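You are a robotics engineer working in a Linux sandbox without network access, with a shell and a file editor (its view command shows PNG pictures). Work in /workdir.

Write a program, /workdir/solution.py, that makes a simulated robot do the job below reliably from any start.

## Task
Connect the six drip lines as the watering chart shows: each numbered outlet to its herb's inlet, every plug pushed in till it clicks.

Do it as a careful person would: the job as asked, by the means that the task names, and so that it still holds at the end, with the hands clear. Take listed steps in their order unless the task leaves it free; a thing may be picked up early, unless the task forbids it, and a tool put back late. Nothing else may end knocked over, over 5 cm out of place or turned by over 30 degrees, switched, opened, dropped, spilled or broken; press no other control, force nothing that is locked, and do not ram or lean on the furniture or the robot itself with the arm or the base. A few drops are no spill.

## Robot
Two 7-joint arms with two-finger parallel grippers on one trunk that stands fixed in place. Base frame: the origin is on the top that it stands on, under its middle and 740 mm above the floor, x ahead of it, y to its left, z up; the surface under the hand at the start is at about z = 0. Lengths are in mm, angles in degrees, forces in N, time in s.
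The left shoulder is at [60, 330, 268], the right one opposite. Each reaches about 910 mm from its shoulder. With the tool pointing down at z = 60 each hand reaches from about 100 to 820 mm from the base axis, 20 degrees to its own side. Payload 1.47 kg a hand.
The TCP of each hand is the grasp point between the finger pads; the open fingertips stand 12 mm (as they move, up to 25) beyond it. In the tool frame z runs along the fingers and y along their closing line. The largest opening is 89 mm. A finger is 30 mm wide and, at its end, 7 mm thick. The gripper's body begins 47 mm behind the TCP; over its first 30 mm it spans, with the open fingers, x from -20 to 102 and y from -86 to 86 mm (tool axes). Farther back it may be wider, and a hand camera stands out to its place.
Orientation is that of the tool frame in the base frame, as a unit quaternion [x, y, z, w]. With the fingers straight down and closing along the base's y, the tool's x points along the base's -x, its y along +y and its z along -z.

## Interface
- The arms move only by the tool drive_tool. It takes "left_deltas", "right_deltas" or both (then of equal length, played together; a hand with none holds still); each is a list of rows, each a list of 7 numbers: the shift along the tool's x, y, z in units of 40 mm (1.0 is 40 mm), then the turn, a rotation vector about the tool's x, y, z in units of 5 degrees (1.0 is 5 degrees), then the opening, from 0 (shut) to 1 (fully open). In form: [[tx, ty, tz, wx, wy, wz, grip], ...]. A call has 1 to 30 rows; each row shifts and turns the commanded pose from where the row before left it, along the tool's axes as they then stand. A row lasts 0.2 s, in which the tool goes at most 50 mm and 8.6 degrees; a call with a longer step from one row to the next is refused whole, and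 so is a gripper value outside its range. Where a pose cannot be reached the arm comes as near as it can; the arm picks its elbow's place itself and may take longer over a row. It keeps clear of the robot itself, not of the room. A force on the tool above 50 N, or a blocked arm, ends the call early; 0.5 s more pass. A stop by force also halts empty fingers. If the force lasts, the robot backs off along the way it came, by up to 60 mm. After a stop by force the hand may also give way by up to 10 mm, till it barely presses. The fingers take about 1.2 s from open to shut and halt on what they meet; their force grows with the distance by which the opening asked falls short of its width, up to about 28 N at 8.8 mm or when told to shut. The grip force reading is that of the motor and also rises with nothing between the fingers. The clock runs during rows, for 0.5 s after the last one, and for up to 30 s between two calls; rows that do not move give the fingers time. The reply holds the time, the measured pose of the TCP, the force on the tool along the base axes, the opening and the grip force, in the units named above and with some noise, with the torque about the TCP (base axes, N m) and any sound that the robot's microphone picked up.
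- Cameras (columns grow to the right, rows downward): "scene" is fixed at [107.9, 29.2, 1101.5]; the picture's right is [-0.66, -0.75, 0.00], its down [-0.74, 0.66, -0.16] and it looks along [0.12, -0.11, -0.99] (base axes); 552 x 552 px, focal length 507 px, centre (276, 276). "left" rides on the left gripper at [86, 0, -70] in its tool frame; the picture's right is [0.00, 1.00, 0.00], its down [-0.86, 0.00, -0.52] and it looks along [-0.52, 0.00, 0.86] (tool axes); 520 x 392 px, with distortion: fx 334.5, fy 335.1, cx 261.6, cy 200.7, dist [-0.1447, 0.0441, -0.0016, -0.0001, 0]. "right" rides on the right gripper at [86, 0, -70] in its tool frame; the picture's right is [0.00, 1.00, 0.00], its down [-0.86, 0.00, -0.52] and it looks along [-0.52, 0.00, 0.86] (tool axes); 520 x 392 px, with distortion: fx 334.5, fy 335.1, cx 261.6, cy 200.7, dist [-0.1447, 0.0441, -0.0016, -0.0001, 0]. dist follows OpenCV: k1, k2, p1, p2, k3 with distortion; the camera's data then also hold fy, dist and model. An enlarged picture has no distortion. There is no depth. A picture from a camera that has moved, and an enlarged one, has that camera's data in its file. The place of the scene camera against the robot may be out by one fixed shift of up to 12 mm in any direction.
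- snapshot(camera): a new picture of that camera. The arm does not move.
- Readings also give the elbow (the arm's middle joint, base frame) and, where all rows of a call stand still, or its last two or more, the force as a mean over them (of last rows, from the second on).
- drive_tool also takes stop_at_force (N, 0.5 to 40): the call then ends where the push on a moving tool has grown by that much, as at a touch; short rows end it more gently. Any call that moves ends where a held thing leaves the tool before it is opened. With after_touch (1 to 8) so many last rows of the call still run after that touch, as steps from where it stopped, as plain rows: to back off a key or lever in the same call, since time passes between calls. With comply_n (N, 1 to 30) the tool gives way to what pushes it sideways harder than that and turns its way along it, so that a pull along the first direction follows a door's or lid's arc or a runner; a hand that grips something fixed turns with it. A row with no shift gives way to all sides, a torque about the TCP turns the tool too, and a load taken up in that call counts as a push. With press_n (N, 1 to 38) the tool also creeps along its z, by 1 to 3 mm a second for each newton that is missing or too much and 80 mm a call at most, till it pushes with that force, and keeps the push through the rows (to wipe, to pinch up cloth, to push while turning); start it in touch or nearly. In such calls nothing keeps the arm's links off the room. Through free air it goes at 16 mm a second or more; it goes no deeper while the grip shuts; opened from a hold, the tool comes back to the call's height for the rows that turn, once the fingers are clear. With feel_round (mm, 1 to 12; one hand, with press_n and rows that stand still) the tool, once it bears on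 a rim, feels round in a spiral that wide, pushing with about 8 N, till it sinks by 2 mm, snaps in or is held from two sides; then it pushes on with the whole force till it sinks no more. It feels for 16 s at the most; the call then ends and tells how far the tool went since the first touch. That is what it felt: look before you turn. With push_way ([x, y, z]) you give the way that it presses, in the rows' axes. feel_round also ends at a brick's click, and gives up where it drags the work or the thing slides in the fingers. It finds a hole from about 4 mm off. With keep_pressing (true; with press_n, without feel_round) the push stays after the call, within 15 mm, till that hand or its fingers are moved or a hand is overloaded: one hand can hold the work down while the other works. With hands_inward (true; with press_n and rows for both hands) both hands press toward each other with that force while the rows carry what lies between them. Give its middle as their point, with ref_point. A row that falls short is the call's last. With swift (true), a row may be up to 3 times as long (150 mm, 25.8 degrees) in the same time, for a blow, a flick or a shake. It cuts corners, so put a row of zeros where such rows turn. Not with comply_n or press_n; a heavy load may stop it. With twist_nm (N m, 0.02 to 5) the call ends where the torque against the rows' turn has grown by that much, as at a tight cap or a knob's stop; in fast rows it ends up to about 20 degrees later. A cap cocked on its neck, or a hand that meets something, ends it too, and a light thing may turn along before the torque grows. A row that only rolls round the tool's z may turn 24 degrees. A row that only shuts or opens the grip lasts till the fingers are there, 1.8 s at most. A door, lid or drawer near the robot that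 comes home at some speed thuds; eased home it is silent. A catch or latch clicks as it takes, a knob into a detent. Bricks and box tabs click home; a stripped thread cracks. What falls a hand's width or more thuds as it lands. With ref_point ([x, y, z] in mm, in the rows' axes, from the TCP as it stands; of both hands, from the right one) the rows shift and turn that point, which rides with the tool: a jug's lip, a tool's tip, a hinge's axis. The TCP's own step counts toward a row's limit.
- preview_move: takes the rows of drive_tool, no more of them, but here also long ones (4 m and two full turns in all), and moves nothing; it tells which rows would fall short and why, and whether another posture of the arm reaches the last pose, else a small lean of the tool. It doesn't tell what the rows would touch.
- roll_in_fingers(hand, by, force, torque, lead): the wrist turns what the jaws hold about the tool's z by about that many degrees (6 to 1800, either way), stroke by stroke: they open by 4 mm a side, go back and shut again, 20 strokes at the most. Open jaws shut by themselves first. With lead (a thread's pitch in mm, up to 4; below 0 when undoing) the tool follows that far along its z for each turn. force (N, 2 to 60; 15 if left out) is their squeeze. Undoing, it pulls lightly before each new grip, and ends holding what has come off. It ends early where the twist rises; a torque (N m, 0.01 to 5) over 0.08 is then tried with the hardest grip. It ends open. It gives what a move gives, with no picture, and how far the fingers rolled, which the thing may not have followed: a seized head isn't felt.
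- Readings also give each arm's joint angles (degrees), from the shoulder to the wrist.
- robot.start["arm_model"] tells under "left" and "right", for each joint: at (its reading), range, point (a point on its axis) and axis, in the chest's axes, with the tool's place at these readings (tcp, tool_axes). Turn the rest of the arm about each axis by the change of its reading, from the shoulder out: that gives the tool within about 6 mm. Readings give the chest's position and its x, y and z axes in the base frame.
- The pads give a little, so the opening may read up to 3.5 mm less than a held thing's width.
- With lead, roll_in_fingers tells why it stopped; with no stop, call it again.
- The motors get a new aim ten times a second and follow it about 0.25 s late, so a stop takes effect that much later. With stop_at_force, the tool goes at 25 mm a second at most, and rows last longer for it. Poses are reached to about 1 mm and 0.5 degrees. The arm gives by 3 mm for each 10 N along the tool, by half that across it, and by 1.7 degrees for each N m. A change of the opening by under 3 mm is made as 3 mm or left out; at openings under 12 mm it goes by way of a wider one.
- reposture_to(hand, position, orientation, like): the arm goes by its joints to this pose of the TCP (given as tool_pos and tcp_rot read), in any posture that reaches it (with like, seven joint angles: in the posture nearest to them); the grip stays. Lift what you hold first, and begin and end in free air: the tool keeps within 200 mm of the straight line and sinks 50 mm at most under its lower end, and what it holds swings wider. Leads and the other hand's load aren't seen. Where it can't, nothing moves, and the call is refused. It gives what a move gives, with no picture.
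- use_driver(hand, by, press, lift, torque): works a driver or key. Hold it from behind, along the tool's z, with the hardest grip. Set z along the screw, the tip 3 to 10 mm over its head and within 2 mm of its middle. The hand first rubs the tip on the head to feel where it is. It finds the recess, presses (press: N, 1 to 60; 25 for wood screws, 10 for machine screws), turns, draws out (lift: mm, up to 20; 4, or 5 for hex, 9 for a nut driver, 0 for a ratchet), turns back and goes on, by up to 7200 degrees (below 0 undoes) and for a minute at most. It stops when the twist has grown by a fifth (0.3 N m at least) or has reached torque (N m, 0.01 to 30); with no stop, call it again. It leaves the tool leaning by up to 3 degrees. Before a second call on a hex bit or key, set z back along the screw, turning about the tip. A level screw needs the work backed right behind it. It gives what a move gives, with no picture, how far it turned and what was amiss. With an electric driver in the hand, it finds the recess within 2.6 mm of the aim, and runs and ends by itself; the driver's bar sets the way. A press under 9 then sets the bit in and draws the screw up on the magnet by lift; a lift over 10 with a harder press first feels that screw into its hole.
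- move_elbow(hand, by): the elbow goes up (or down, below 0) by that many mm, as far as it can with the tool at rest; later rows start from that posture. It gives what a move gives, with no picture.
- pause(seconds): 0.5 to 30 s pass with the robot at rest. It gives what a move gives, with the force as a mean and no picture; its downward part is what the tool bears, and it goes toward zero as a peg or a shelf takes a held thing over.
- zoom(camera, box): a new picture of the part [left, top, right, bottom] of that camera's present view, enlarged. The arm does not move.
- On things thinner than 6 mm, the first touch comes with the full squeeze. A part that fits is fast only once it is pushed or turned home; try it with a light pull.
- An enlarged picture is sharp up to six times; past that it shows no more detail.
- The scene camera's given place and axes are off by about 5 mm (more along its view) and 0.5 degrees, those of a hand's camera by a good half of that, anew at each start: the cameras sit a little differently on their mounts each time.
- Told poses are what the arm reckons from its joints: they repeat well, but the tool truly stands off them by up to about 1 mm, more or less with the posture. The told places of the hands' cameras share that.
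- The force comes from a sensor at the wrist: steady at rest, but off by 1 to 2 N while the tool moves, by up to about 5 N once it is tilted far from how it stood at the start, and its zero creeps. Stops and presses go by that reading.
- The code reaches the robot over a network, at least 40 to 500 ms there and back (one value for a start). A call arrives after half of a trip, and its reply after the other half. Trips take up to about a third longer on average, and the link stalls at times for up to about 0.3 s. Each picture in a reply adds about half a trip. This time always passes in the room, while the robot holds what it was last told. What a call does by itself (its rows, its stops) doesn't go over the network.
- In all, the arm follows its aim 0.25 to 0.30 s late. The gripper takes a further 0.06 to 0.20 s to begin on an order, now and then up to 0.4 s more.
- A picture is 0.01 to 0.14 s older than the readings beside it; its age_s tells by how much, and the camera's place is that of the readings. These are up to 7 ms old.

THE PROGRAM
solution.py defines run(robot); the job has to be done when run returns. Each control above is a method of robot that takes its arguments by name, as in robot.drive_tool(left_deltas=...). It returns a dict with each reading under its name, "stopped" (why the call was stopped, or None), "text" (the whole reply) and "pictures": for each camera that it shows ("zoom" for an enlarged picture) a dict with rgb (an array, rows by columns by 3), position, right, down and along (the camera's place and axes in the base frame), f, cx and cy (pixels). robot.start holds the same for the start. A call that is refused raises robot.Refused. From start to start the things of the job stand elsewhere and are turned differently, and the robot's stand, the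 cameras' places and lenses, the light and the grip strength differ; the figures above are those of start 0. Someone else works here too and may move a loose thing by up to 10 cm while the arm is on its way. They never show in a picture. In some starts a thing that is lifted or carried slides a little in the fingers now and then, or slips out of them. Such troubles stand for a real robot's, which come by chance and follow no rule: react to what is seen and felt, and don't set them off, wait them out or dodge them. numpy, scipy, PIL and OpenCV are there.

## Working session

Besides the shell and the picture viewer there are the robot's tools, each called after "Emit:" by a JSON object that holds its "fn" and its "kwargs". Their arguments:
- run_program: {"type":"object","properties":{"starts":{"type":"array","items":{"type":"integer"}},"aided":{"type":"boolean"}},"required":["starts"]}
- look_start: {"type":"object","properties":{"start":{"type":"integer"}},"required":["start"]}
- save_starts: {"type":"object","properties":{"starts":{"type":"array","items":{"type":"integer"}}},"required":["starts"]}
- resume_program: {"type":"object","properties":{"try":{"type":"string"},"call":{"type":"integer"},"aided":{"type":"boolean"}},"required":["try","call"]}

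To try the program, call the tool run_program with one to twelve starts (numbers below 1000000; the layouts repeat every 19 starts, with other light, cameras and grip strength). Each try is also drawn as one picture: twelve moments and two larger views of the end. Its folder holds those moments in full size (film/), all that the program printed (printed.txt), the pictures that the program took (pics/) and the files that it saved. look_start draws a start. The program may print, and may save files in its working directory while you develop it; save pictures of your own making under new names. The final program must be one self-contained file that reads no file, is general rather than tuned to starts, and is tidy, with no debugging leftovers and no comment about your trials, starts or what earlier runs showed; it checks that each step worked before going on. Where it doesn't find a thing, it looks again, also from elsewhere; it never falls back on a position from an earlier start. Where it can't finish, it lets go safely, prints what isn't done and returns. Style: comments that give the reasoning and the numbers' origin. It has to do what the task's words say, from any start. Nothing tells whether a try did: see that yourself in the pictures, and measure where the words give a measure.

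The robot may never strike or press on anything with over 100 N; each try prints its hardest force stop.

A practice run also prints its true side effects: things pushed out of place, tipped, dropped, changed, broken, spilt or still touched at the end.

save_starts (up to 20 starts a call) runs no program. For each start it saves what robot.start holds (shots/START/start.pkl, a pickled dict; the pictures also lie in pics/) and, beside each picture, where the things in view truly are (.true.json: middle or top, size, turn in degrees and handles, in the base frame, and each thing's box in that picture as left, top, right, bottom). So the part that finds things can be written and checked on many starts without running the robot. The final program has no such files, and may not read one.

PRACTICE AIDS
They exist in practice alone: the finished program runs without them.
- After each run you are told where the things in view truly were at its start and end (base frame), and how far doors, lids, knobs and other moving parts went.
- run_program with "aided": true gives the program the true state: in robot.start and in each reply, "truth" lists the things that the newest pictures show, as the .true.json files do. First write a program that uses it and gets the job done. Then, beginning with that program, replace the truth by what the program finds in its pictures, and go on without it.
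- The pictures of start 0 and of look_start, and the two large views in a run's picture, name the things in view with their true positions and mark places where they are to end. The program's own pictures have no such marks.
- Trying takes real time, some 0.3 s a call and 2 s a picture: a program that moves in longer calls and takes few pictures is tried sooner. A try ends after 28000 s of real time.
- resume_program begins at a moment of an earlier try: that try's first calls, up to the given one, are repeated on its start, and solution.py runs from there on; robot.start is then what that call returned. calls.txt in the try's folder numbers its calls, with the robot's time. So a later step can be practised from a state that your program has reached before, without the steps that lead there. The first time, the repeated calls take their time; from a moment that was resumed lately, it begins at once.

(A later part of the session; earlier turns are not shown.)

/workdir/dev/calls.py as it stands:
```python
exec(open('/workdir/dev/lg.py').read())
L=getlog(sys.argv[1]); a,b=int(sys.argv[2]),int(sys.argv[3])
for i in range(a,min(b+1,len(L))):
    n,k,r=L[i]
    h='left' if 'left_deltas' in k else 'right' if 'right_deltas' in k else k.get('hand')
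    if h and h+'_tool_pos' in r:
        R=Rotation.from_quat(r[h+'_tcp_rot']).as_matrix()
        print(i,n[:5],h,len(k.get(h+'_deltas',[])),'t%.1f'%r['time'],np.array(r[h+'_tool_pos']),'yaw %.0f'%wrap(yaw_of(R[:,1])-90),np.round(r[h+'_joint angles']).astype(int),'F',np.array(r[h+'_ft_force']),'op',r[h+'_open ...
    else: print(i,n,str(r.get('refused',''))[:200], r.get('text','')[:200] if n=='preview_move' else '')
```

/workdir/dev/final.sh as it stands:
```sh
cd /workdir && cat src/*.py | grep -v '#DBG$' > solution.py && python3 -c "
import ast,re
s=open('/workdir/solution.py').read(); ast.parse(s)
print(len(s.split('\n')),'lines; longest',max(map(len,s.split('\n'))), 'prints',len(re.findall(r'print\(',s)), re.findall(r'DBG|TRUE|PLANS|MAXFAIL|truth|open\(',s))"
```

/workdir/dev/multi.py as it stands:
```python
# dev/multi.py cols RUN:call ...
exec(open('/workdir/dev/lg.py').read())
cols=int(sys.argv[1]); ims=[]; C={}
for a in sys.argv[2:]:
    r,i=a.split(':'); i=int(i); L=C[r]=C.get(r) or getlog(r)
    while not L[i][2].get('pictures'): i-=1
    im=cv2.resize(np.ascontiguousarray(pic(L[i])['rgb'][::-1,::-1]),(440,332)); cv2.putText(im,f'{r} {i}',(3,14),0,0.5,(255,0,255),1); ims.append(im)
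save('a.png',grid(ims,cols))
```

Emit:
{"fn": "run_program", "kwargs": {"starts": [169,177,179,168,120,129,155,156,158,161,162,163], "aided": true}}

```text
start 169: the program ran to its end; ended at 1106 s after 615 calls; force stops 0; side effects: none; picture: runs/054_start169/film.png
truly, at the start (base frame, mm): red drip line middle [203.0, -53.0, 5.0]; red plug middle [203.0, 254.0, 9.0], turned -105.0 degrees; red plug middle [204.0, -360.0, 9.0], turned -45.0 degrees; blue drip line middle [239.0, -23.0, 5.0]; blue plug middle [238.0, 284.0, 9.0], turned -136.0 degrees; blue plug middle [239.0, -330.0, 9.0], turned -100.0 degrees; yellow drip line middle [268.0, -108.0, 5.0]; yellow plug middle [269.0, 199.0, 9.0], turned -44.0 degrees; yellow plug middle [268.0, -415.0, 9.0], turned -112.0 degrees; green drip line middle [323.0, -28.0, 5.0]; green plug middle [330.0, 279.0, 9.0], turned -74.0 degrees; green plug middle [315.0, -335.0, 9.0], turned -75.0 degrees; orange drip line middle [351.0, -111.0, 5.0]; orange plug middle [340.0, 196.0, 9.0], turned -40.0 degrees; orange plug middle [364.0, -418.0, 9.0], turned -157.0 degrees; white drip line middle [370.0, -25.0, 5.0]
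truly, at the end (base frame, mm): red drip line middle [277.0, 111.0, 21.0]; red plug middle [428.0, 230.0, 42.0], turned 22.0 degrees; red plug middle [428.0, 30.0, 42.0], turned -86.0 degrees; blue drip line middle [293.0, -207.0, 18.0]; blue plug middle [428.0, -150.0, 42.0], turned 116.0 degrees; blue plug middle [427.0, -350.0, 41.0], turned 91.0 degrees; yellow drip line middle [300.0, -44.0, 20.0]; yellow plug middle [428.0, 130.0, 42.0], turned -90.0 degrees; yellow plug middle [428.0, -114.0, 42.0], turned -101.0 degrees; green drip line middle [328.0, -61.0, 21.0]; green plug middle [428.0, -6.0, 42.0], turned 87.0 degrees; green plug middle [428.0, -250.0, 42.0], turned -89.0 degrees; orange drip line middle [324.0, 113.0, 31.0]; orange plug middle [428.0, 330.0, 42.0], turned 90.0 degrees; orange plug middle [428.0, -42.0, 42.0], turned -107.0 degrees; white drip line middle [340.0, -225.0, 28.0]

start 177: the program ran to its end; ended at 1191 s after 664 calls; force stops 0; side effects: none; picture: runs/054_start177/film.png
truly, at the start (base frame, mm): red drip line middle [205.0, 5.0, 5.0]; red plug middle [205.0, 312.0, 9.0], turned -113.0 degrees; red plug middle [205.0, -302.0, 9.0], turned -46.0 degrees; blue drip line middle [228.0, 92.0, 5.0]; blue plug middle [236.0, 399.0, 9.0], turned -141.0 degrees; blue plug middle [220.0, -215.0, 9.0], turned -97.0 degrees; yellow drip line middle [266.0, -12.0, 5.0]; yellow plug middle [279.0, 295.0, 9.0], turned -43.0 degrees; yellow plug middle [254.0, -319.0, 9.0], turned -112.0 degrees; green drip line middle [301.0, 66.0, 5.0]; green plug middle [306.0, 373.0, 9.0], turned -77.0 degrees; green plug middle [296.0, -241.0, 9.0], turned -79.0 degrees; orange drip line middle [330.0, -5.0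, 5.0]; orange plug middle [321.0, 302.0, 9.0], turned -39.0 degrees; orange plug middle [340.0, -312.0, 9.0], turned -108.0 degrees; white drip line middle [359.0, 62.0, 5.0]
truly, at the end (base frame, mm): red drip line middle [281.0, 200.0, 19.0]; red plug middle [428.0, 330.0, 42.0], turned 85.0 degrees; red plug middle [428.0, 130.0, 42.0], turned 80.0 degrees; blue drip line middle [281.0, -128.0, 18.0]; blue plug middle [428.0, -50.0, 42.0], turned 105.0 degrees; blue plug middle [428.0, -250.0, 42.0], turned 91.0 degrees; yellow drip line middle [298.0, 54.0, 22.0]; yellow plug middle [428.0, 230.0, 42.0], turned -90.0 degrees; yellow plug middle [428.0, -15.0, 42.0], turned -108.0 degrees; green drip line middle [319.0, 32.0, 20.0]; green plug middle [428.0, 94.0, 42.0], turned -68.0 degrees; green plug middle [428.0, -150.0, 42.0], turned -90.0 degrees; orange drip line middle [329.0, 211.0, 32.0]; orange plug middle [428.0, 430.0, 42.0], turned 91.0 degrees; orange plug middle [428.0, 58.0, 42.0], turned 77.0 degrees; white drip line middle [337.0, -122.0, 29.0]

start 179: the program ran to its end; ended at 1160 s after 728 calls; force stops 0; side effects: none; picture: runs/054_start179/film.png
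truly, at the start (base frame, mm): red drip line middle [213.0, -107.0, 5.0]; red plug middle [206.0, 200.0, 9.0], turned -104.0 degrees; red plug middle [219.0, -414.0, 9.0], turned -44.0 degrees; blue drip line middle [243.0, -25.0, 5.0]; blue plug middle [240.0, 282.0, 9.0], turned -136.0 degrees; blue plug middle [246.0, -333.0, 9.0], turned -100.0 degrees; yellow drip line middle [276.0, -93.0, 5.0]; yellow plug middle [278.0, 215.0, 9.0], turned -44.0 degrees; yellow plug middle [273.0, -400.0, 9.0], turned -112.0 degrees; green drip line middle [318.0, -14.0, 5.0]; green plug middle [319.0, 293.0, 9.0], turned -77.0 degrees; green plug middle [317.0, -321.0, 9.0], turned -78.0 degrees; orange drip line middle [332.0, -85.0, 5.0]; orange plug middle [334.0, 222.0, 9.0], turned -41.0 degrees; orange plug middle [330.0, -392.0, 9.0], turned -110.0 degrees; white drip line middle [370.0, -25.0, 5.0]
truly, at the end (base frame, mm): red drip line middle [312.0, 54.0, 31.0]; red plug middle [428.0, 230.0, 42.0], turned 91.0 degrees; red plug middle [428.0, 30.0, 42.0], turned 78.0 degrees; blue drip line middle [327.0, -165.0, 33.0]; blue plug middle [428.0, -150.0, 43.0], turned 101.0 degrees; blue plug middle [427.0, -350.0, 42.0], turned 89.0 degrees; yellow drip line middle [314.0, -57.0, 20.0]; yellow plug middle [428.0, 130.0, 42.0], turned -89.0 degrees; yellow plug middle [428.0, -114.0, 42.0], turned -126.0 degrees; green drip line middle [325.0, -101.0, 33.0]; green plug middle [428.0, -7.0, 41.0], turned -15.0 degrees; green plug middle [428.0, -250.0, 42.0], turned 89.0 degrees; orange drip line middle [341.0, 98.0, 26.0]; orange plug middle [428.0, 330.0, 42.0], turned 90.0 degrees; orange plug middle [428.0, -42.0, 42.0], turned 86.0 degrees; white drip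 line middle [350.0, -218.0, 22.0]

start 168: the program ran to its end; ended at 1193 s after 653 calls; force stops 0; side effects: none; picture: runs/054_start168/film.png
truly, at the start (base frame, mm): red drip line middle [203.0, -107.0, 5.0]; red plug middle [201.0, 200.0, 9.0], turned -105.0 degrees; red plug middle [204.0, -414.0, 9.0], turned -52.0 degrees; blue drip line middle [228.0, -25.0, 5.0]; blue plug middle [221.0, 283.0, 9.0], turned -137.0 degrees; blue plug middle [235.0, -332.0, 9.0], turned -60.0 degrees; yellow drip line middle [279.0, -98.0, 5.0]; yellow plug middle [274.0, 208.0, 9.0], turned -42.0 degrees; yellow plug middle [308.0, -402.0, 9.0], turned -85.0 degrees; green drip line middle [279.0, -6.0, 7.0]; green plug middle [285.0, 298.0, 9.0], turned -29.0 degrees; green plug middle [192.0, -290.0, 9.0], turned -122.0 degrees; orange drip line middle [326.0, -99.0, 5.0]; orange plug middle [319.0, 208.0, 9.0], turned -60.0 degrees; orange plug middle [332.0, -406.0, 9.0], turned -102.0 degrees; white drip line middle [350.0, -22.0, 5.0]
truly, at the end (base frame, mm): red drip line middle [284.0, 101.0, 18.0]; red plug middle [428.0, 230.0, 42.0], turned 90.0 degrees; red plug middle [428.0, 30.0, 42.0], turned 77.0 degrees; blue drip line middle [325.0, -166.0, 31.0]; blue plug middle [428.0, -149.0, 43.0], turned 103.0 degrees; blue plug middle [428.0, -349.0, 42.0], turned 87.0 degrees; yellow drip line middle [305.0, -51.0, 19.0]; yellow plug middle [428.0, 130.0, 42.0], turned -89.0 degrees; yellow plug middle [428.0, -114.0, 42.0], turned -106.0 degrees; green drip line middle [299.0, -130.0, 25.0]; green plug middle [428.0, -6.0, 42.0], turned -19.0 degrees; green plug middle [428.0, -250.0, 42.0], turned -75.0 degrees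; orange drip line middle [342.0, 97.0, 26.0]; orange plug middle [428.0, 329.0, 42.0], turned 92.0 degrees; orange plug middle [428.0, -42.0, 42.0], turned -145.0 degrees; white drip line middle [339.0, -229.0, 25.0]

start 120: the program ran to its end; ended at 1233 s after 711 calls; force stops 0; side effects: none; picture: runs/054_start120/film.png
truly, at the start (base frame, mm): red drip line middle [205.0, 5.0, 5.0]; red plug middle [205.0, 312.0, 9.0], turned -113.0 degrees; red plug middle [205.0, -302.0, 9.0], turned -46.0 degrees; blue drip line middle [228.0, 92.0, 5.0]; blue plug middle [236.0, 399.0, 9.0], turned -141.0 degrees; blue plug middle [220.0, -215.0, 9.0], turned -97.0 degrees; yellow drip line middle [266.0, -12.0, 5.0]; yellow plug middle [279.0, 295.0, 9.0], turned -43.0 degrees; yellow plug middle [254.0, -319.0, 9.0], turned -112.0 degrees; green drip line middle [301.0, 66.0, 5.0]; green plug middle [306.0, 373.0, 9.0], turned -77.0 degrees; green plug middle [296.0, -241.0, 9.0], turned -79.0 degrees; orange drip line middle [330.0, -5.0, 5.0]; orange plug middle [321.0, 302.0, 9.0], turned -39.0 degrees; orange plug middle [340.0, -312.0, 9.0], turned -108.0 degrees; white drip line middle [359.0, 62.0, 5.0]
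truly, at the end (base frame, mm): red drip line middle [279.0, 204.0, 20.0]; red plug middle [428.0, 330.0, 42.0], turned 88.0 degrees; red plug middle [428.0, 130.0, 43.0], turned 34.0 degrees; blue drip line middle [283.0, -123.0, 19.0]; blue plug middle [428.0, -50.0, 42.0], turned 94.0 degrees; blue plug middle [428.0, -250.0, 42.0], turned 90.0 degrees; yellow drip line middle [293.0, 60.0, 22.0]; yellow plug middle [428.0, 230.0, 42.0], turned -89.0 degrees; yellow plug middle [428.0, -14.0, 42.0], turned -166.0 degrees; green drip line middle [319.0, 33.0, 21.0]; green plug middle [428.0, 94.0, 42.0], turned -61.0 degrees; green plug middle [428.0, -150.0, 42.0], turned -90.0 degrees; orange drip line middle [328.0, 214.0, 32.0]; orange plug middle [428.0, 429.0, 42.0], turned 93.0 degrees; orange plug middle [428.0, 58.0, 42.0], turned 65.0 degrees; white drip line middle [336.0, -125.0, 29.0]

start 129: the program ran to its end; ended at 1220 s after 593 calls; force stops 0; side effects: none; picture: runs/054_start129/film.png
truly, at the start (base frame, mm): red drip line middle [205.0, 24.0, 5.0]; red plug middle [205.0, -284.0, 9.0], turned 87.0 degrees; blue drip line middle [238.0, 75.0, 5.0]; blue plug middle [238.0, -232.0, 9.0], turned -38.0 degrees; yellow drip line middle [279.0, -12.0, 5.0]; yellow plug middle [300.0, -318.0, 9.0], turned -75.0 degrees; green drip line middle [291.0, 51.0, 7.0]; green plug middle [298.0, 355.0, 9.0], turned -69.0 degrees; green plug middle [206.0, -234.0, 17.0], turned 116.0 degrees; orange drip line middle [347.0, -5.0, 5.0]; orange plug middle [334.0, 302.0, 9.0], turned 67.0 degrees; orange plug middle [362.0, -312.0, 9.0], turned -90.0 degrees; white drip line middle [359.0, 67.0, 7.0]; white plug middle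 [366.0, 374.0, 9.0], turned -143.0 degrees; white plug middle [334.0, -239.0, 9.0], turned -99.0 degrees; centre rod middle [220.0, 734.0, 97.0], turned -90.0 degrees
truly, at the end (base frame, mm): red drip line middle [283.0, 198.0, 20.0]; red plug middle [428.0, 330.0, 42.0], turned 89.0 degrees; red plug middle [428.0, 130.0, 42.0], turned 88.0 degrees; blue drip line middle [286.0, -117.0, 18.0]; blue plug middle [428.0, -50.0, 42.0], turned 106.0 degrees; blue plug middle [428.0, -250.0, 42.0], turned 90.0 degrees; yellow drip line middle [301.0, 55.0, 20.0]; yellow plug middle [428.0, 230.0, 42.0], turned -89.0 degrees; yellow plug middle [428.0, -14.0, 42.0], turned 151.0 degrees; green drip line middle [319.0, 23.0, 22.0]; green plug middle [428.0, 94.0, 42.0], turned -34.0 degrees; green plug middle [428.0, -150.0, 42.0], turned -89.0 degrees; orange drip line middle [344.0, 195.0, 30.0]; orange plug middle [428.0, 429.0, 42.0], turned 92.0 degrees; orange plug middle [428.0, 58.0, 42.0], turned 55.0 degrees; white drip line middle [340.0, -118.0, 29.0]

start 155: the program ran to its end; ended at 918 s after 504 calls; force stops 0; side effects: none; picture: runs/054_start155/film.png
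truly, at the start (base frame, mm): red drip line middle [205.0, -195.0, 5.0]; red plug middle [205.0, 112.0, 9.0], turned -103.0 degrees; red plug middle [205.0, -502.0, 9.0], turned -2.0 degrees; blue drip line middle [239.0, -109.0, 5.0]; blue plug middle [245.0, 198.0, 9.0], turned -142.0 degrees; blue plug middle [207.0, -412.0, 14.0], turned 34.0 degrees; yellow drip line middle [253.0, -208.0, 5.0]; yellow plug middle [265.0, 99.0, 9.0], turned -43.0 degrees; yellow plug middle [240.0, -515.0, 9.0], turned -98.0 degrees; green drip line middle [308.0, -129.0, 5.0]; green plug middle [321.0, 178.0, 9.0], turned -69.0 degrees; green plug middle [295.0, -436.0, 9.0], turned -76.0 degrees; orange drip line middle [333.0, -202.0, 5.0]; orange plug middle [343.0, 104.0, 9.0], turned -40.0 degrees; orange plug middle [340.0, -509.0, 9.0], turned -112.0 degrees; white drip line middle [363.0, -123.0, 5.0]
truly, at the end (base frame, mm): red drip line middle [278.0, 16.0, 21.0]; red plug middle [428.0, 130.0, 42.0], turned 90.0 degrees; red plug middle [428.0, -70.0, 42.0], turned 69.0 degrees; blue drip line middle [289.0, -313.0, 19.0]; blue plug middle [428.0, -250.0, 42.0], turned 97.0 degrees; blue plug middle [428.0, -450.0, 42.0], turned 90.0 degrees; yellow drip line middle [289.0, -130.0, 19.0]; yellow plug middle [428.0, 30.0, 42.0], turned -88.0 degrees; yellow plug middle [428.0, -214.0, 42.0], turned -152.0 degrees; green drip line middle [323.0, -164.0, 21.0]; green plug middle [428.0, -105.0, 42.0], turned 3.0 degrees; green plug middle [428.0, -350.0, 42.0], turned -90.0 degrees; orange drip line middle [318.0, 11.0, 30.0]; orange plug middle [428.0, 229.0, 41.0], turned 90.0 degrees; orange plug middle [428.0, -142.0, 42.0], turned 92.0 degrees; white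 drip line middle [337.0, -326.0, 29.0]

start 156: the program ran to its end; ended at 1122 s after 675 calls; force stops 1, the hardest at 50 N; side effects: none; picture: runs/054_start156/film.png
truly, at the start (base frame, mm): red drip line middle [216.0, -59.0, 5.0]; red plug middle [205.0, 247.0, 9.0], turned -96.0 degrees; red plug middle [227.0, -366.0, 9.0], turned -44.0 degrees; blue drip line middle [231.0, 23.0, 5.0]; blue plug middle [223.0, 330.0, 9.0], turned -132.0 degrees; blue plug middle [239.0, -284.0, 9.0], turned -96.0 degrees; yellow drip line middle [268.0, -1.0, 5.0]; yellow plug middle [265.0, 306.0, 9.0], turned -40.0 degrees; yellow plug middle [271.0, -309.0, 9.0], turned -113.0 degrees; green drip line middle [304.0, 25.0, 5.0]; green plug middle [304.0, 332.0, 9.0], turned -70.0 degrees; green plug middle [304.0, -282.0, 9.0], turned -65.0 degrees; orange drip line middle [328.0, -39.0, 5.0]; orange plug middle [325.0, 268.0, 9.0], turned -40.0 degrees; orange plug middle [331.0, -346.0, 9.0], turned -113.0 degrees; white drip line middle [367.0, -1.0, 5.0]
truly, at the end (base frame, mm): red drip line middle [283.0, 41.0, 20.0]; red plug middle [428.0, 180.0, 42.0], turned 90.0 degrees; red plug middle [428.0, -64.0, 42.0], turned 87.0 degrees; blue drip line middle [281.0, 155.0, 21.0]; blue plug middle [428.0, 280.0, 42.0], turned -3.0 degrees; blue plug middle [428.0, 80.0, 43.0], turned 27.0 degrees; yellow drip line middle [316.0, -124.0, 24.0]; yellow plug middle [428.0, -100.0, 42.0], turned 99.0 degrees; yellow plug middle [428.0, -300.0, 42.0], turned -98.0 degrees; green drip line middle [316.0, -13.0, 21.0]; green plug middle [428.0, 44.0, 42.0], turned -91.0 degrees; green plug middle [428.0, -200.0, 42.0], turned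 -90.0 degrees; orange drip line middle [316.0, 158.0, 29.0]; orange plug middle [428.0, 379.0, 42.0], turned 92.0 degrees; orange plug middle [428.0, 8.0, 42.0], turned 90.0 degrees; white drip line middle [341.0, -171.0, 23.0]

start 158: the program ran to its end; ended at 1233 s after 700 calls; force stops 0; side effects: none; picture: runs/054_start158/film.png
truly, at the start (base frame, mm): red drip line middle [205.0, 5.0, 5.0]; red plug middle [205.0, 312.0, 9.0], turned -113.0 degrees; red plug middle [205.0, -302.0, 9.0], turned -46.0 degrees; blue drip line middle [228.0, 92.0, 5.0]; blue plug middle [236.0, 399.0, 9.0], turned -141.0 degrees; blue plug middle [220.0, -215.0, 9.0], turned -97.0 degrees; yellow drip line middle [266.0, -12.0, 5.0]; yellow plug middle [279.0, 295.0, 9.0], turned -43.0 degrees; yellow plug middle [254.0, -319.0, 9.0], turned -112.0 degrees; green drip line middle [301.0, 66.0, 5.0]; green plug middle [306.0, 373.0, 9.0], turned -77.0 degrees; green plug middle [296.0, -241.0, 9.0], turned -79.0 degrees; orange drip line middle [330.0, -5.0, 5.0]; orange plug middle [321.0, 302.0, 9.0], turned -39.0 degrees; orange plug middle [340.0, -312.0, 9.0], turned -108.0 degrees; white drip line middle [359.0, 62.0, 5.0]
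truly, at the end (base frame, mm): red drip line middle [278.0, 208.0, 19.0]; red plug middle [428.0, 330.0, 42.0], turned 8.0 degrees; red plug middle [428.0, 130.0, 42.0], turned -51.0 degrees; blue drip line middle [350.0, -237.0, 26.0]; blue plug middle [428.0, -50.0, 42.0], turned -166.0 degrees; blue plug middle [428.0, -251.0, 42.0], turned 92.0 degrees; yellow drip line middle [302.0, 50.0, 23.0]; yellow plug middle [428.0, 230.0, 42.0], turned -89.0 degrees; yellow plug middle [428.0, -14.0, 42.0], turned -103.0 degrees; green drip line middle [320.0, 33.0, 19.0]; green plug middle [428.0, 94.0, 42.0], turned -89.0 degrees; green plug middle [428.0, -150.0, 42.0], turned -90.0 degrees; orange drip line middle [329.0, 205.0, 31.0]; orange plug middle [428.0, 429.0, 42.0], turned 93.0 degrees; orange plug middle [428.0, 58.0, 42.0], turned -46.0 degrees; white drip line middle [339.0, -121.0, 22.0]

start 161: the program ran to its end; ended at 1075 s after 615 calls; force stops 0; side effects: none; picture: runs/054_start161/film.png
truly, at the start (base frame, mm): red drip line middle [212.0, -153.0, 5.0]; red plug middle [198.0, 154.0, 9.0], turned -108.0 degrees; red plug middle [215.0, -460.0, 9.0], turned -51.0 degrees; blue drip line middle [225.0, -76.0, 5.0]; blue plug middle [218.0, 231.0, 9.0], turned -132.0 degrees; blue plug middle [231.0, -383.0, 9.0], turned -94.0 degrees; yellow drip line middle [281.0, -139.0, 5.0]; yellow plug middle [285.0, 168.0, 9.0], turned -48.0 degrees; yellow plug middle [278.0, -446.0, 9.0], turned 165.0 degrees; green drip line middle [293.0, -66.0, 5.0]; green plug middle [295.0, 241.0, 9.0], turned -39.0 degrees; green plug middle [289.0, -373.0, 9.0], turned -18.0 degrees; orange drip line middle [321.0, -143.0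, 5.0]; orange plug middle [323.0, 164.0, 9.0], turned -40.0 degrees; orange plug middle [319.0, -450.0, 9.0], turned -110.0 degrees; white drip line middle [368.0, -73.0, 5.0]
truly, at the end (base frame, mm): red drip line middle [316.0, 3.0, 32.0]; red plug middle [428.0, 180.0, 42.0], turned 90.0 degrees; red plug middle [428.0, -20.0, 42.0], turned 74.0 degrees; blue drip line middle [292.0, -252.0, 21.0]; blue plug middle [428.0, -199.0, 43.0], turned 107.0 degrees; blue plug middle [428.0, -400.0, 42.0], turned 90.0 degrees; yellow drip line middle [295.0, -92.0, 23.0]; yellow plug middle [428.0, 80.0, 42.0], turned -89.0 degrees; yellow plug middle [428.0, -164.0, 42.0], turned -152.0 degrees; green drip line middle [323.0, -106.0, 23.0]; green plug middle [428.0, -56.0, 42.0], turned -40.0 degrees; green plug middle [428.0, -300.0, 42.0], turned -91.0 degrees; orange drip line middle [337.0, 58.0, 24.0]; orange plug middle [428.0, 279.0, 42.0], turned 92.0 degrees; orange plug middle [428.0, -92.0, 42.0], turned 109.0 degrees; white drip line middle [350.0, -269.0, 24.0]

start 162: the program ran to its end; ended at 1069 s after 572 calls; force stops 0; side effects: none; picture: runs/054_start162/film.png
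truly, at the start (base frame, mm): red drip line middle [208.0, -142.0, 5.0]; red plug middle [213.0, 165.0, 9.0], turned -99.0 degrees; red plug middle [203.0, -449.0, 9.0], turned -47.0 degrees; blue drip line middle [231.0, -68.0, 5.0]; blue plug middle [224.0, 239.0, 9.0], turned -132.0 degrees; blue plug middle [237.0, -375.0, 9.0], turned -96.0 degrees; yellow drip line middle [273.0, -160.0, 5.0]; yellow plug middle [271.0, 147.0, 9.0], turned -41.0 degrees; yellow plug middle [274.0, -467.0, 9.0], turned -109.0 degrees; green drip line middle [292.0, -84.0, 5.0]; green plug middle [292.0, 224.0, 9.0], turned -76.0 degrees; green plug middle [292.0, -391.0, 9.0], turned -78.0 degrees; orange drip line middle [328.0, -87.0, 5.0]; orange plug middle [330.0, 220.0, 9.0], turned -41.0 degrees; orange plug middle [327.0, -394.0, 9.0], turned -114.0 degrees; white drip line middle [370.0, -75.0, 5.0]
truly, at the end (base frame, mm): red drip line middle [281.0, -48.0, 19.0]; red plug middle [428.0, 80.0, 42.0], turned 89.0 degrees; red plug middle [428.0, -164.0, 42.0], turned 65.0 degrees; blue drip line middle [305.0, 63.0, 20.0]; blue plug middle [428.0, 180.0, 42.0], turned 86.0 degrees; blue plug middle [428.0, -20.0, 42.0], turned 61.0 degrees; yellow drip line middle [304.0, 66.0, 22.0]; yellow plug middle [428.0, 280.0, 42.0], turned -115.0 degrees; yellow plug middle [428.0, -92.0, 42.0], turned -124.0 degrees; green drip line middle [327.0, -215.0, 22.0]; green plug middle [428.0, -200.0, 42.0], turned 88.0 degrees; green plug middle [428.0, -399.0, 42.0], turned -92.0 degrees; orange drip line middle [317.0, -154.0, 19.0]; orange plug middle [428.0, -56.0, 42.0], turned 37.0 degrees; orange plug middle [428.0, -301.0, 42.0], turned -86.0 degrees; white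 drip line middle [333.0, -280.0, 29.0]

start 163: the program ran to its end; ended at 1146 s after 617 calls; force stops 0; side effects: none; picture: runs/054_start163/film.png
truly, at the start (base frame, mm): red drip line middle [205.0, 5.0, 5.0]; red plug middle [205.0, 312.0, 9.0], turned -107.0 degrees; red plug middle [205.0, -302.0, 9.0], turned -46.0 degrees; blue drip line middle [227.0, 83.0, 5.0]; blue plug middle [223.0, 390.0, 9.0], turned -139.0 degrees; blue plug middle [232.0, -224.0, 9.0], turned -95.0 degrees; yellow drip line middle [273.0, -1.0, 5.0]; yellow plug middle [262.0, 306.0, 9.0], turned -39.0 degrees; yellow plug middle [284.0, -308.0, 9.0], turned -108.0 degrees; green drip line middle [308.0, 87.0, 5.0]; green plug middle [313.0, 395.0, 9.0], turned -77.0 degrees; green plug middle [303.0, -220.0, 9.0], turned -79.0 degrees; orange drip line middle [347.0, -2.0, 5.0]; orange plug middle [343.0, 305.0, 9.0], turned -40.0 degrees; orange plug middle [350.0, -309.0, 9.0], turned -109.0 degrees; white drip line middle [364.0, 82.0, 5.0]
truly, at the end (base frame, mm): red drip line middle [285.0, 195.0, 20.0]; red plug middle [428.0, 330.0, 42.0], turned 89.0 degrees; red plug middle [428.0, 130.0, 42.0], turned 73.0 degrees; blue drip line middle [279.0, -131.0, 18.0]; blue plug middle [428.0, -50.0, 42.0], turned 101.0 degrees; blue plug middle [428.0, -250.0, 42.0], turned 91.0 degrees; yellow drip line middle [295.0, 59.0, 22.0]; yellow plug middle [428.0, 230.0, 42.0], turned -89.0 degrees; yellow plug middle [428.0, -14.0, 42.0], turned -137.0 degrees; green drip line middle [327.0, 48.0, 22.0]; green plug middle [428.0, 94.0, 42.0], turned -1.0 degrees; green plug middle [428.0, -150.0, 42.0], turned -91.0 degrees; orange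 drip line middle [342.0, 203.0, 30.0]; orange plug middle [428.0, 430.0, 42.0], turned 91.0 degrees; orange plug middle [428.0, 58.0, 42.0], turned 38.0 degrees; white drip line middle [341.0, -121.0, 28.0]
```

```bash
cd /workdir; sh dev/final.sh; cat runs/054_start*/printed.txt | grep -E "Trying|Looking|Stopped|done|All six|Error|pop|thud|STEP.*finish" | sed 's/^\[[0-9]*\] //' | sort | uniq -c; for p in "STEP.*connect" "touched" "lodged" "felt" "clicked False"; do echo -n "$p=$(cat runs/054_start*/printed.txt | grep -c "$p"); "; done; echo; python3 dev/calls.py 054_start156 0 675 | grep -B8 -A5 "its limit" | cut -c1-260
```

```text
1753 lines; longest 119 prints 6 []
     11 All six lines are connected as the chart shows.
      1 Not done: no plug is home in inlet 6 from the left.
      1 STEP t=129 finish white [431.  38.   9.] ('outlet 4 from the left', None, False) 0 7.0
      1 STEP t=133 finish white [428.  -2.   9.] ('outlet 4 from the left', None, False) 0 7.0
      1 Trying again: the fingers came down on a plug.
      1 Trying again: the fingers do not fit round the white line.
      1 Trying again: the fingers find no room at the white plug.
      4 Trying again: the right arm was held up.
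      2 Trying again: the white plug has slipped out of the fingers.
      1 Trying again: the yellow plug has slipped out of the fingers.
STEP.*connect=146; touched=27; lodged=22; felt=6; clicked False=22; 
83 drive right 2 t161.1 [393.5 -26.8  57.9] yaw -1 [  58   14  -15  132    7   36 -142] F [-8.2 -0.7  2.8] op 9.0  
84 drive right 2 t162.1 [393.5 -26.9  57.7] yaw -0 [  58   13  -15  132    7   35 -142] F [-11.5  -1.    3.1] op 9.0  
85 drive right 2 t163.1 [393.5 -26.8  57.6] yaw -0 [  58   13  -15  132    6   35 -142] F [-13.7   0.4   1.7] op 9.0  
86 drive right 2 t164.1 [393.6 -26.8  57.7] yaw -0 [  58   14  -15  132    6   35 -142] F [-18.5  -0.9   4.1] op 9.0  
87 drive right 2 t165.1 [393.8 -26.8  57.4] yaw -0 [  58   14  -15  132    6   35 -142] F [-23.9  -1.3   4.6] op 9.0  
88 drive right 2 t166.1 [394.2 -27.   57.6] yaw -0 [  57   13  -15  132    7   35 -142] F [-25.5  -0.1   3.8] op 9.0  
89 drive right 2 t167.3 [394.  -26.8  57.6] yaw -0 [  58   13  -15  132    6   35 -141] F [-30.8  -0.8   5.3] op 9.0  
90 drive right 2 t168.3 [394.4 -27.   58.1] yaw -0 [  57   14  -15  132    6   35 -142] F [-32.8  -0.2   5. ] op 9.0  
91 drive right 2 t169.7 [399.  -27.4  60.5] yaw -1 [  57   14  -15  132    6   36 -142] F [-0.9 -0.6  1.2] op 9.0 snap stopped in row 2 (right hand): the force on the tool passed its limit at 50 N (the readings are from after the
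92 drive right 1 t170.9 [399.1 -27.3  60.5] yaw -1 [  57   13  -15  132    6   36 -142] F [ 0.1  0.4 -0.2] op 20.7  
93 drive right 4 t172.3 [398.9 -27.5 110.4] yaw -1 [  57    7  -15  130    2   43 -139] F [ 0.   0.2 -0.1] op 20.7  
94 zoom  
95 drive right 21 t177.7 [ 278.3 -412.9  332.2] yaw -90 [ 14 -54 -20 138 -16  93 -89] F [ 0.1 -0.1  0.2] op 20.7  
96 drive left 8 t179.9 [288.1 307.7 385.7] yaw 90 [ 18 -51 -25 132  12  95 -87] F [0.3 0.1 0. ] op 88.9  
```

```bash
cd /workdir; grep -l "Not done" runs/054_start*/printed.txt; f=$(grep -l "Not done" runs/054_start*/printed.txt); grep -E "STEP|Trying|Looking|Stopped|done|All six|Error|pop|touched|lodged|thud" $f | cut -c1-150 | tail -32; for d in runs/054_start*; do echo -n "${d##*start}:$(grep -c touched $d/printed.txt) "; done; echo; grep -h -B1 "clicked False" runs/054_start*/printed.txt | grep push | cut -c1-60
```

```text
runs/054_start158/printed.txt
[31] STEP t=50 connect white [360. 372.   9.] ('outlet 4 from the left', 'left', False) 0 7.0
[69] STEP t=120 connect orange [ 340. -310.    9.] ('outlet 3 from the left', 'right', False) 0 7.0
[105] STEP t=187 shift orange [317. 300.   9.] ('inlet 1 from the left', 'left', True) -90 12
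[138] STEP t=243 connect green [308. 376.   9.] ('outlet 2 from the left', 'left', False) 0 7.0
[174] STEP t=306 connect yellow [ 254. -316.    9.] ('outlet 5 from the left', 'right', True) 0 7.0
[222] STEP t=388 connect blue [238. 401.   9.] ('outlet 6 from the left', 'left', True) 0 7.0
[272] STEP t=480 shift red [ 206. -300.    9.] ('outlet 1 from the left', 'right', True) 180 7.0
[288] Trying again: the fingers came down on a plug.
[304] STEP t=536 shift red [ 206. -300.    9.] ('outlet 1 from the left', 'right', False) -90 12
[325] STEP t=575 connect red [ 267. -292.    9.] ('outlet 1 from the left', 'right', False) 0 7.0
[363] STEP t=646 connect green [ 282. -233.    9.] ('inlet 4 from the left', 'right', False) 0 7.0
[399] STEP t=700 connect yellow [273. 293.   9.] ('inlet 3 from the left', 'left', False) 0 7.0
[434] STEP t=750 connect blue [ 231. -208.    9.] ('inlet 5 from the left', 'right', False) 0 7.0
[470] STEP t=802 connect red [217. 310.   9.] ('inlet 2 from the left', 'left', True) 0 7.0
[517] STEP t=874 pull white [ 339. -238.    9.] ('inlet 6 from the left', None, False) 0 7.0
[519] Trying again: the fingers do not fit round the white line.
[526] STEP t=889 pull orange [353. 331.   9.] ('inlet 1 from the left', None, False) 0 7.0
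[543] STEP t=924 connect orange [312. 372.   9.] ('inlet 1 from the left', 'left', False) 0 7.0
[583] STEP t=978 connect white [ 340. -238.    9.] ('inlet 6 from the left', 'right', False) 0 7.0
[624] lodged? [-3.2  5.1 -0.1]
[629] touched [ 0.  -1.  -0.9] [-2.2  0.7  0.5] True
[631] Trying again: the right arm was held up.
[647] touched [3.6 0.2 0. ] [-0.3  0.5  0.9] True
[649] Trying again: the right arm was held up.
[665] touched [ 3.7  0.5 -0.3] [-0.3  0.1  0.5] True
[667] Trying again: the right arm was held up.
[683] touched [3.8 0.1 0. ] [-0.2  0.7  0.5] True
[685] Trying again: the right arm was held up.
[700] Not done: no plug is home in inlet 6 from the left.
120:3 129:2 155:0 156:3 158:4 161:2 162:1 163:2 168:0 169:2 177:3 179:5 
[55]    push 19.7 [-10.8   0.9   4.6] [ 0.7 -0.6 -0.5] [19.7
[374]    push 19.7 [-19.9  -0.1  -1.2] [-0.3 -0.   0. ] [19.
[672]    push 16.5 [-20.   -0.8  -0.1] [ 0.  -0.2 -0. ] [16.
[531]    push 16.0 [-23.7  -0.2   0.4] [-0.3  0.2  0.3] [16.
[55]    push 8.8 [-17.1   0.2   2.4] [-0.3  0.2  0.1] [8.8 0
[331]    push 21.2 [-20.8   0.7  -0.5] [0.2 0.1 0.2] [21.2 -
[511]    push 18.8 [-19.5  -0.6   0. ] [-0.1  0.1  0.1] [18.
[618]    push 20.0 [-22.8  -0.5   0.1] [-0.1  0.1  0.1] [20.
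[250]    push 21.5 [-11.5   0.1   5. ] [ 0.6 -0.6 -0. ] [21.
[491]    push 14.9 [-19.1   0.2   0.6] [ 0.1 -0.  -0. ] [14.
[439]    push 17.1 [-21.3  -0.4   1.2] [-0.1 -0.2 -0.2] [17.
[439]    push 18.6 [-18.8   0.2   0.3] [-0.3  0.  -0.1] [18.
[543]    push 19.4 [-21.1   0.3   0.3] [0.3 0.1 0.1] [19.4  
[96]    push 20.8 [-20.8   0.6  -0.6] [ 0.3 -0.   0. ] [20.8
[401]    push 21.1 [-19.8   0.3  -0.3] [-0.1  0.2  0.2] [21.
[174]    push 20.3 [-21.1  -1.1   0.3] [0.  0.1 0.2] [20.3  
[414]    push 21.7 [-18.1  -1.3   0.3] [ 0.2 -0.2  0.2] [21.
[478]    push 20.3 [-17.9   1.2  -2. ] [-0.5 -0.4 -0.4] [20.
[131]    push 19.7 [-20.2   0.5   0.6] [-0.1 -0.2  0. ] [19.
[382]    push 15.2 [-20.1   1.5  -1.2] [-0.1 -0.  -0.1] [15.
[488]    push 19.3 [-19.2  -0.1  -2.7] [0.1 0.1 0.3] [19.3 -
[556]    push 19.9 [-19.7  -0.1   0.3] [-0.1  0.1 -0.1] [19.
```

```bash
cd /workdir && awk -F'[][]' '$2>=583' runs/054_start158/printed.txt | grep -v "seated? \(outlet\|inlet [1-5]\)" | cut -c1-170 | head -70; python3 dev/calls.py 054_start158 625 633 | cut -c1-220; python3 dev/calls.py 054_start158 646 651 | cut -c1-220; python3 dev/multi.py 3 054_start158:627 054_start158:645 054_start158:663
```

```text
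[583] loose -1 w(340,-238|-96 0.79 6)
[583] STEP t=978 connect white [ 340. -238.    9.] ('inlet 6 from the left', 'right', False) 0 7.0
[585] close [ 339.8 -239.3    6.1] yaw -92.4 pitch -0.5 roll -8.0 clarity 3.56 
[588] pick [ 339.6 -238.8    8.6] yaw -93.2 pitch 0.4 roll -7.4 clarity 3.56 lean 0 [ 10.3 -11.2  13.9 160.8  -7.1  33.2 -57.8] 
[590]    down [ 1.4 -0.3  9.6] [0.6 0.  2.3] True
[591]    down [ 0.7 -0.   8.2] [ 0.8 -0.1  3.1] True
[596] pick [ 340.7 -238.6    9. ] yaw -92.1 pitch 0.4 roll -8.6 clarity 4.41 lean 0 [ 10.2 -10.8  14.1 159.9  -7.   34.5 -56.5] 
[598]    down [ 0.1 -0.2  5.1] [ 1.2 -0.1  2.9] True
[599]    down [-1.4 -0.6  0.1] [-1.  -0.3  2.1] True
[601] shut 15.5 [ 0.4 -0.9  5.2] 29.1 None
[602] aloft 15.5 17.1
[605] ring [-1.9 -0.   1.5] clarity 1.71 [  28.1  -12.5  -35.9  162.7  -17.4   21.7 -171.7]
[605] in hand [ 2.4  0.1 -0.2] tip [ 2.4 -0.3 -0.2] yaw -0.8 pitch 0.0 roll -8.6 clarity 2.72 opening 15.5 
[607] entered 4.0 [ 4.  -0.2 -0.5] [-2.6  1.4 -0.4] False
[607]    push 4.0 [-2.1  0.8 -0.8] [ 0.2 -0.  -0.1] [ 4.  -0.2 -0.5]
[608]    push 5.3 [-4.4  0.1 -0.5] [-0.3  0.1 -0.1] [ 5.3  0.  -1.1]
[609]    push 6.1 [-8.3  1.9  2.2] [0.1 0.2 0.2] [ 6.1 -0.1 -1.4]
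[610]    push 8.3 [-7.7 -1.1  1. ] [ 0.2 -0.   0. ] [ 8.3  0.2 -1.6]
[611]    push 8.8 [-12.3  -0.7   3.1] [-0.2  0.6  0.1] [ 8.8  0.  -1.8]
[612]    push 9.8 [-14.2   0.5   1.9] [0.3 0.1 0.1] [ 9.8 -0.1 -2. ]
[613]    push 10.8 [-16.3  -0.6   1.5] [-0.1  0.1 -0.2] [10.8  0.2 -2.5]
[614]    push 13.8 [-15.6  -1.1   1.1] [-0.3 -0.   0.2] [13.8 -0.1 -1.8]
[615]    push 14.5 [-18.3  -1.1   1.6] [ 0.1  0.4 -0.3] [14.5  0.  -2.4]
[616]    push 16.4 [-19.8   0.6   1.8] [-0.2  0.3  0.3] [16.4 -0.5 -2.9]
[617]    push 18.0 [-20.7   0.6   1. ] [ 0.2  0.2 -0.1] [18.  -0.  -3.1]
[618]    push 20.0 [-22.8  -0.5   0.1] [-0.1  0.1  0.1] [20.  -0.1 -3. ]
[621] clicked False True depth 20.1 [20.1 -0.  -0.7] [-1.1 -0.9 -9.2]
[624] lodged? [-3.2  5.1 -0.1]
[627] seated? inlet 6 from the left white [-2.8  1.2 -0.9] clarity 4.02 gap 3.4 4.0 edge 2.6
[629] touched [ 0.  -1.  -0.9] [-2.2  0.7  0.5] True
[630] wiped [  0.3  -1.4 -41.6] [-0.7  0.9  1.1] False
[631] Trying again: the right arm was held up.
[643] seated? inlet 6 from the left white [-2.8  1.4 -2.2] clarity 3.82 gap 4.1 5.0 edge 1.1
[645] seated? inlet 6 from the left white [-3.7  1.3 -1.2] clarity 4.17 gap 4.4 5.1 edge 2.6
[647] touched [3.6 0.2 0. ] [-0.3  0.5  0.9] True
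[648] wiped [  2.6   0.  -42. ] [0.1 0.8 0.7] False
[649] Trying again: the right arm was held up.
[661] seated? inlet 6 from the left white [-2.1  1.1 -3. ] clarity 4.11 gap 3.8 4.8 edge 1.1
[663] seated? inlet 6 from the left white [-2.4  1.4 -2.6] clarity 4.06 gap 3.6 4.6 edge 2.6
[665] touched [ 3.7  0.5 -0.3] [-0.3  0.1  0.5] True
[666] wiped [  3.1  -0.1 -41.5] [-0.1  0.3  0.8] False
[667] Trying again: the right arm was held up.
[679] seated? inlet 6 from the left white [-0.9  0.7 -3.9] clarity 4.26 gap 3.1 4.5 edge 1.1
[681] seated? inlet 6 from the left white [-1.1  1.2 -2.7] clarity 3.93 gap 5.4 6.0 edge 2.5
[683] touched [3.8 0.1 0. ] [-0.2  0.7  0.5] True
[684] wiped [  3.4  -0.2 -41.6] [0.3 0.1 0.9] False
[685] Trying again: the right arm was held up.
[697] seated? inlet 6 from the left white [-3.   1.8 -2.1] clarity 4.39 gap 4.0 5.0 edge 1.0
[699] seated? inlet 6 from the left white [-2.3  1.3 -2.3] clarity 4.17 gap 4.4 5.2 edge 2.5
[700] Not done: no plug is home in inlet 6 from the left.
625 drive right 1 t1033.6 [ 417.5 -350.1   62.3] yaw 1 [  40   -8  -46  158  -14   19 -174] F [-4.2  0.5 -1.1] op 20.7  
626 drive right 4 t1035.0 [ 411.6 -349.3  113.4] yaw 1 [  33  -22  -40  158  -24   32 -167] F [-1.9  2.8 -1.8] op 21.1  
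627 zoom  
628 drive right 2 t1036.9 [ 414.7 -351.9   93.2] yaw 0 [  31  -18  -41  162  -27   21 -165] F [-1.   1.   0.3] op 20.7  
629 drive right 11 t1038.4 [ 415.4 -351.1   92.9] yaw 0 [  31  -18  -41  162  -27   21 -165] F [-2.2  0.7  0.5] op 20.7  stopped in row 5 (right hand): the force on the tool changed by as much as was asked; the commanded
630 drive right 10 t1041.0 [ 415.7 -351.5   52.2] yaw 0 [  38   -7  -47  164  -20    7 -170] F [-0.7  0.9  1.1] op 21.1  
631 drive right 21 t1045.8 [ 389.3 -349.2   68.5] yaw 0 [  39  -12  -44  157  -16   33 -172] F [-1.8  0.2  3.8] op 20.7  stopped in row 21 (right hand): the force on the tool changed by as much as was asked; the commande
632 drive right 1 t1046.6 [ 389.6 -349.4   68.6] yaw 0 [  39  -12  -44  157  -16   33 -172] F [-1.8  0.5  3.1] op 20.7  
633 drive right 4 t1048.1 [ 389.7 -349.8  118.1] yaw 0 [  35  -22  -40  154  -20   45 -168] F [0.2 0.2 0.6] op 21.1  
646 drive right 3 t1084.7 [ 415.6 -348.9   93.7] yaw 0 [  31  -18  -40  162  -29   20 -164] F [0.3 0.3 0.6] op 20.7  
647 drive right 10 t1086.5 [ 419.  -349.9   93.8] yaw 0 [  32  -17  -41  161  -28   20 -164] F [-0.3  0.5  0.9] op 20.7  stopped in row 6 (right hand): the force on the tool changed by as much as was asked; the commanded
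648 drive right 10 t1089.1 [ 418.  -350.1   51.8] yaw -0 [  40   -6  -48  163  -18    8 -171] F [0.1 0.8 0.7] op 20.7  
649 drive right 21 t1094.0 [ 389.5 -349.6   66.5] yaw 0 [  40  -12  -46  157  -15   32 -173] F [-1.9  0.5  2.8] op 21.1  stopped in row 21 (right hand): the force on the tool changed by as much as was asked; the commande
650 drive right 1 t1094.8 [ 389.4 -349.6   66.4] yaw 0 [  40  -11  -46  157  -15   32 -173] F [-1.5  0.6  3.3] op 21.1  
651 drive right 4 t1096.3 [ 388.9 -350.2  115.8] yaw 0 [  36  -22  -41  154  -20   44 -169] F [0.1 0.1 0.7] op 20.7  
```

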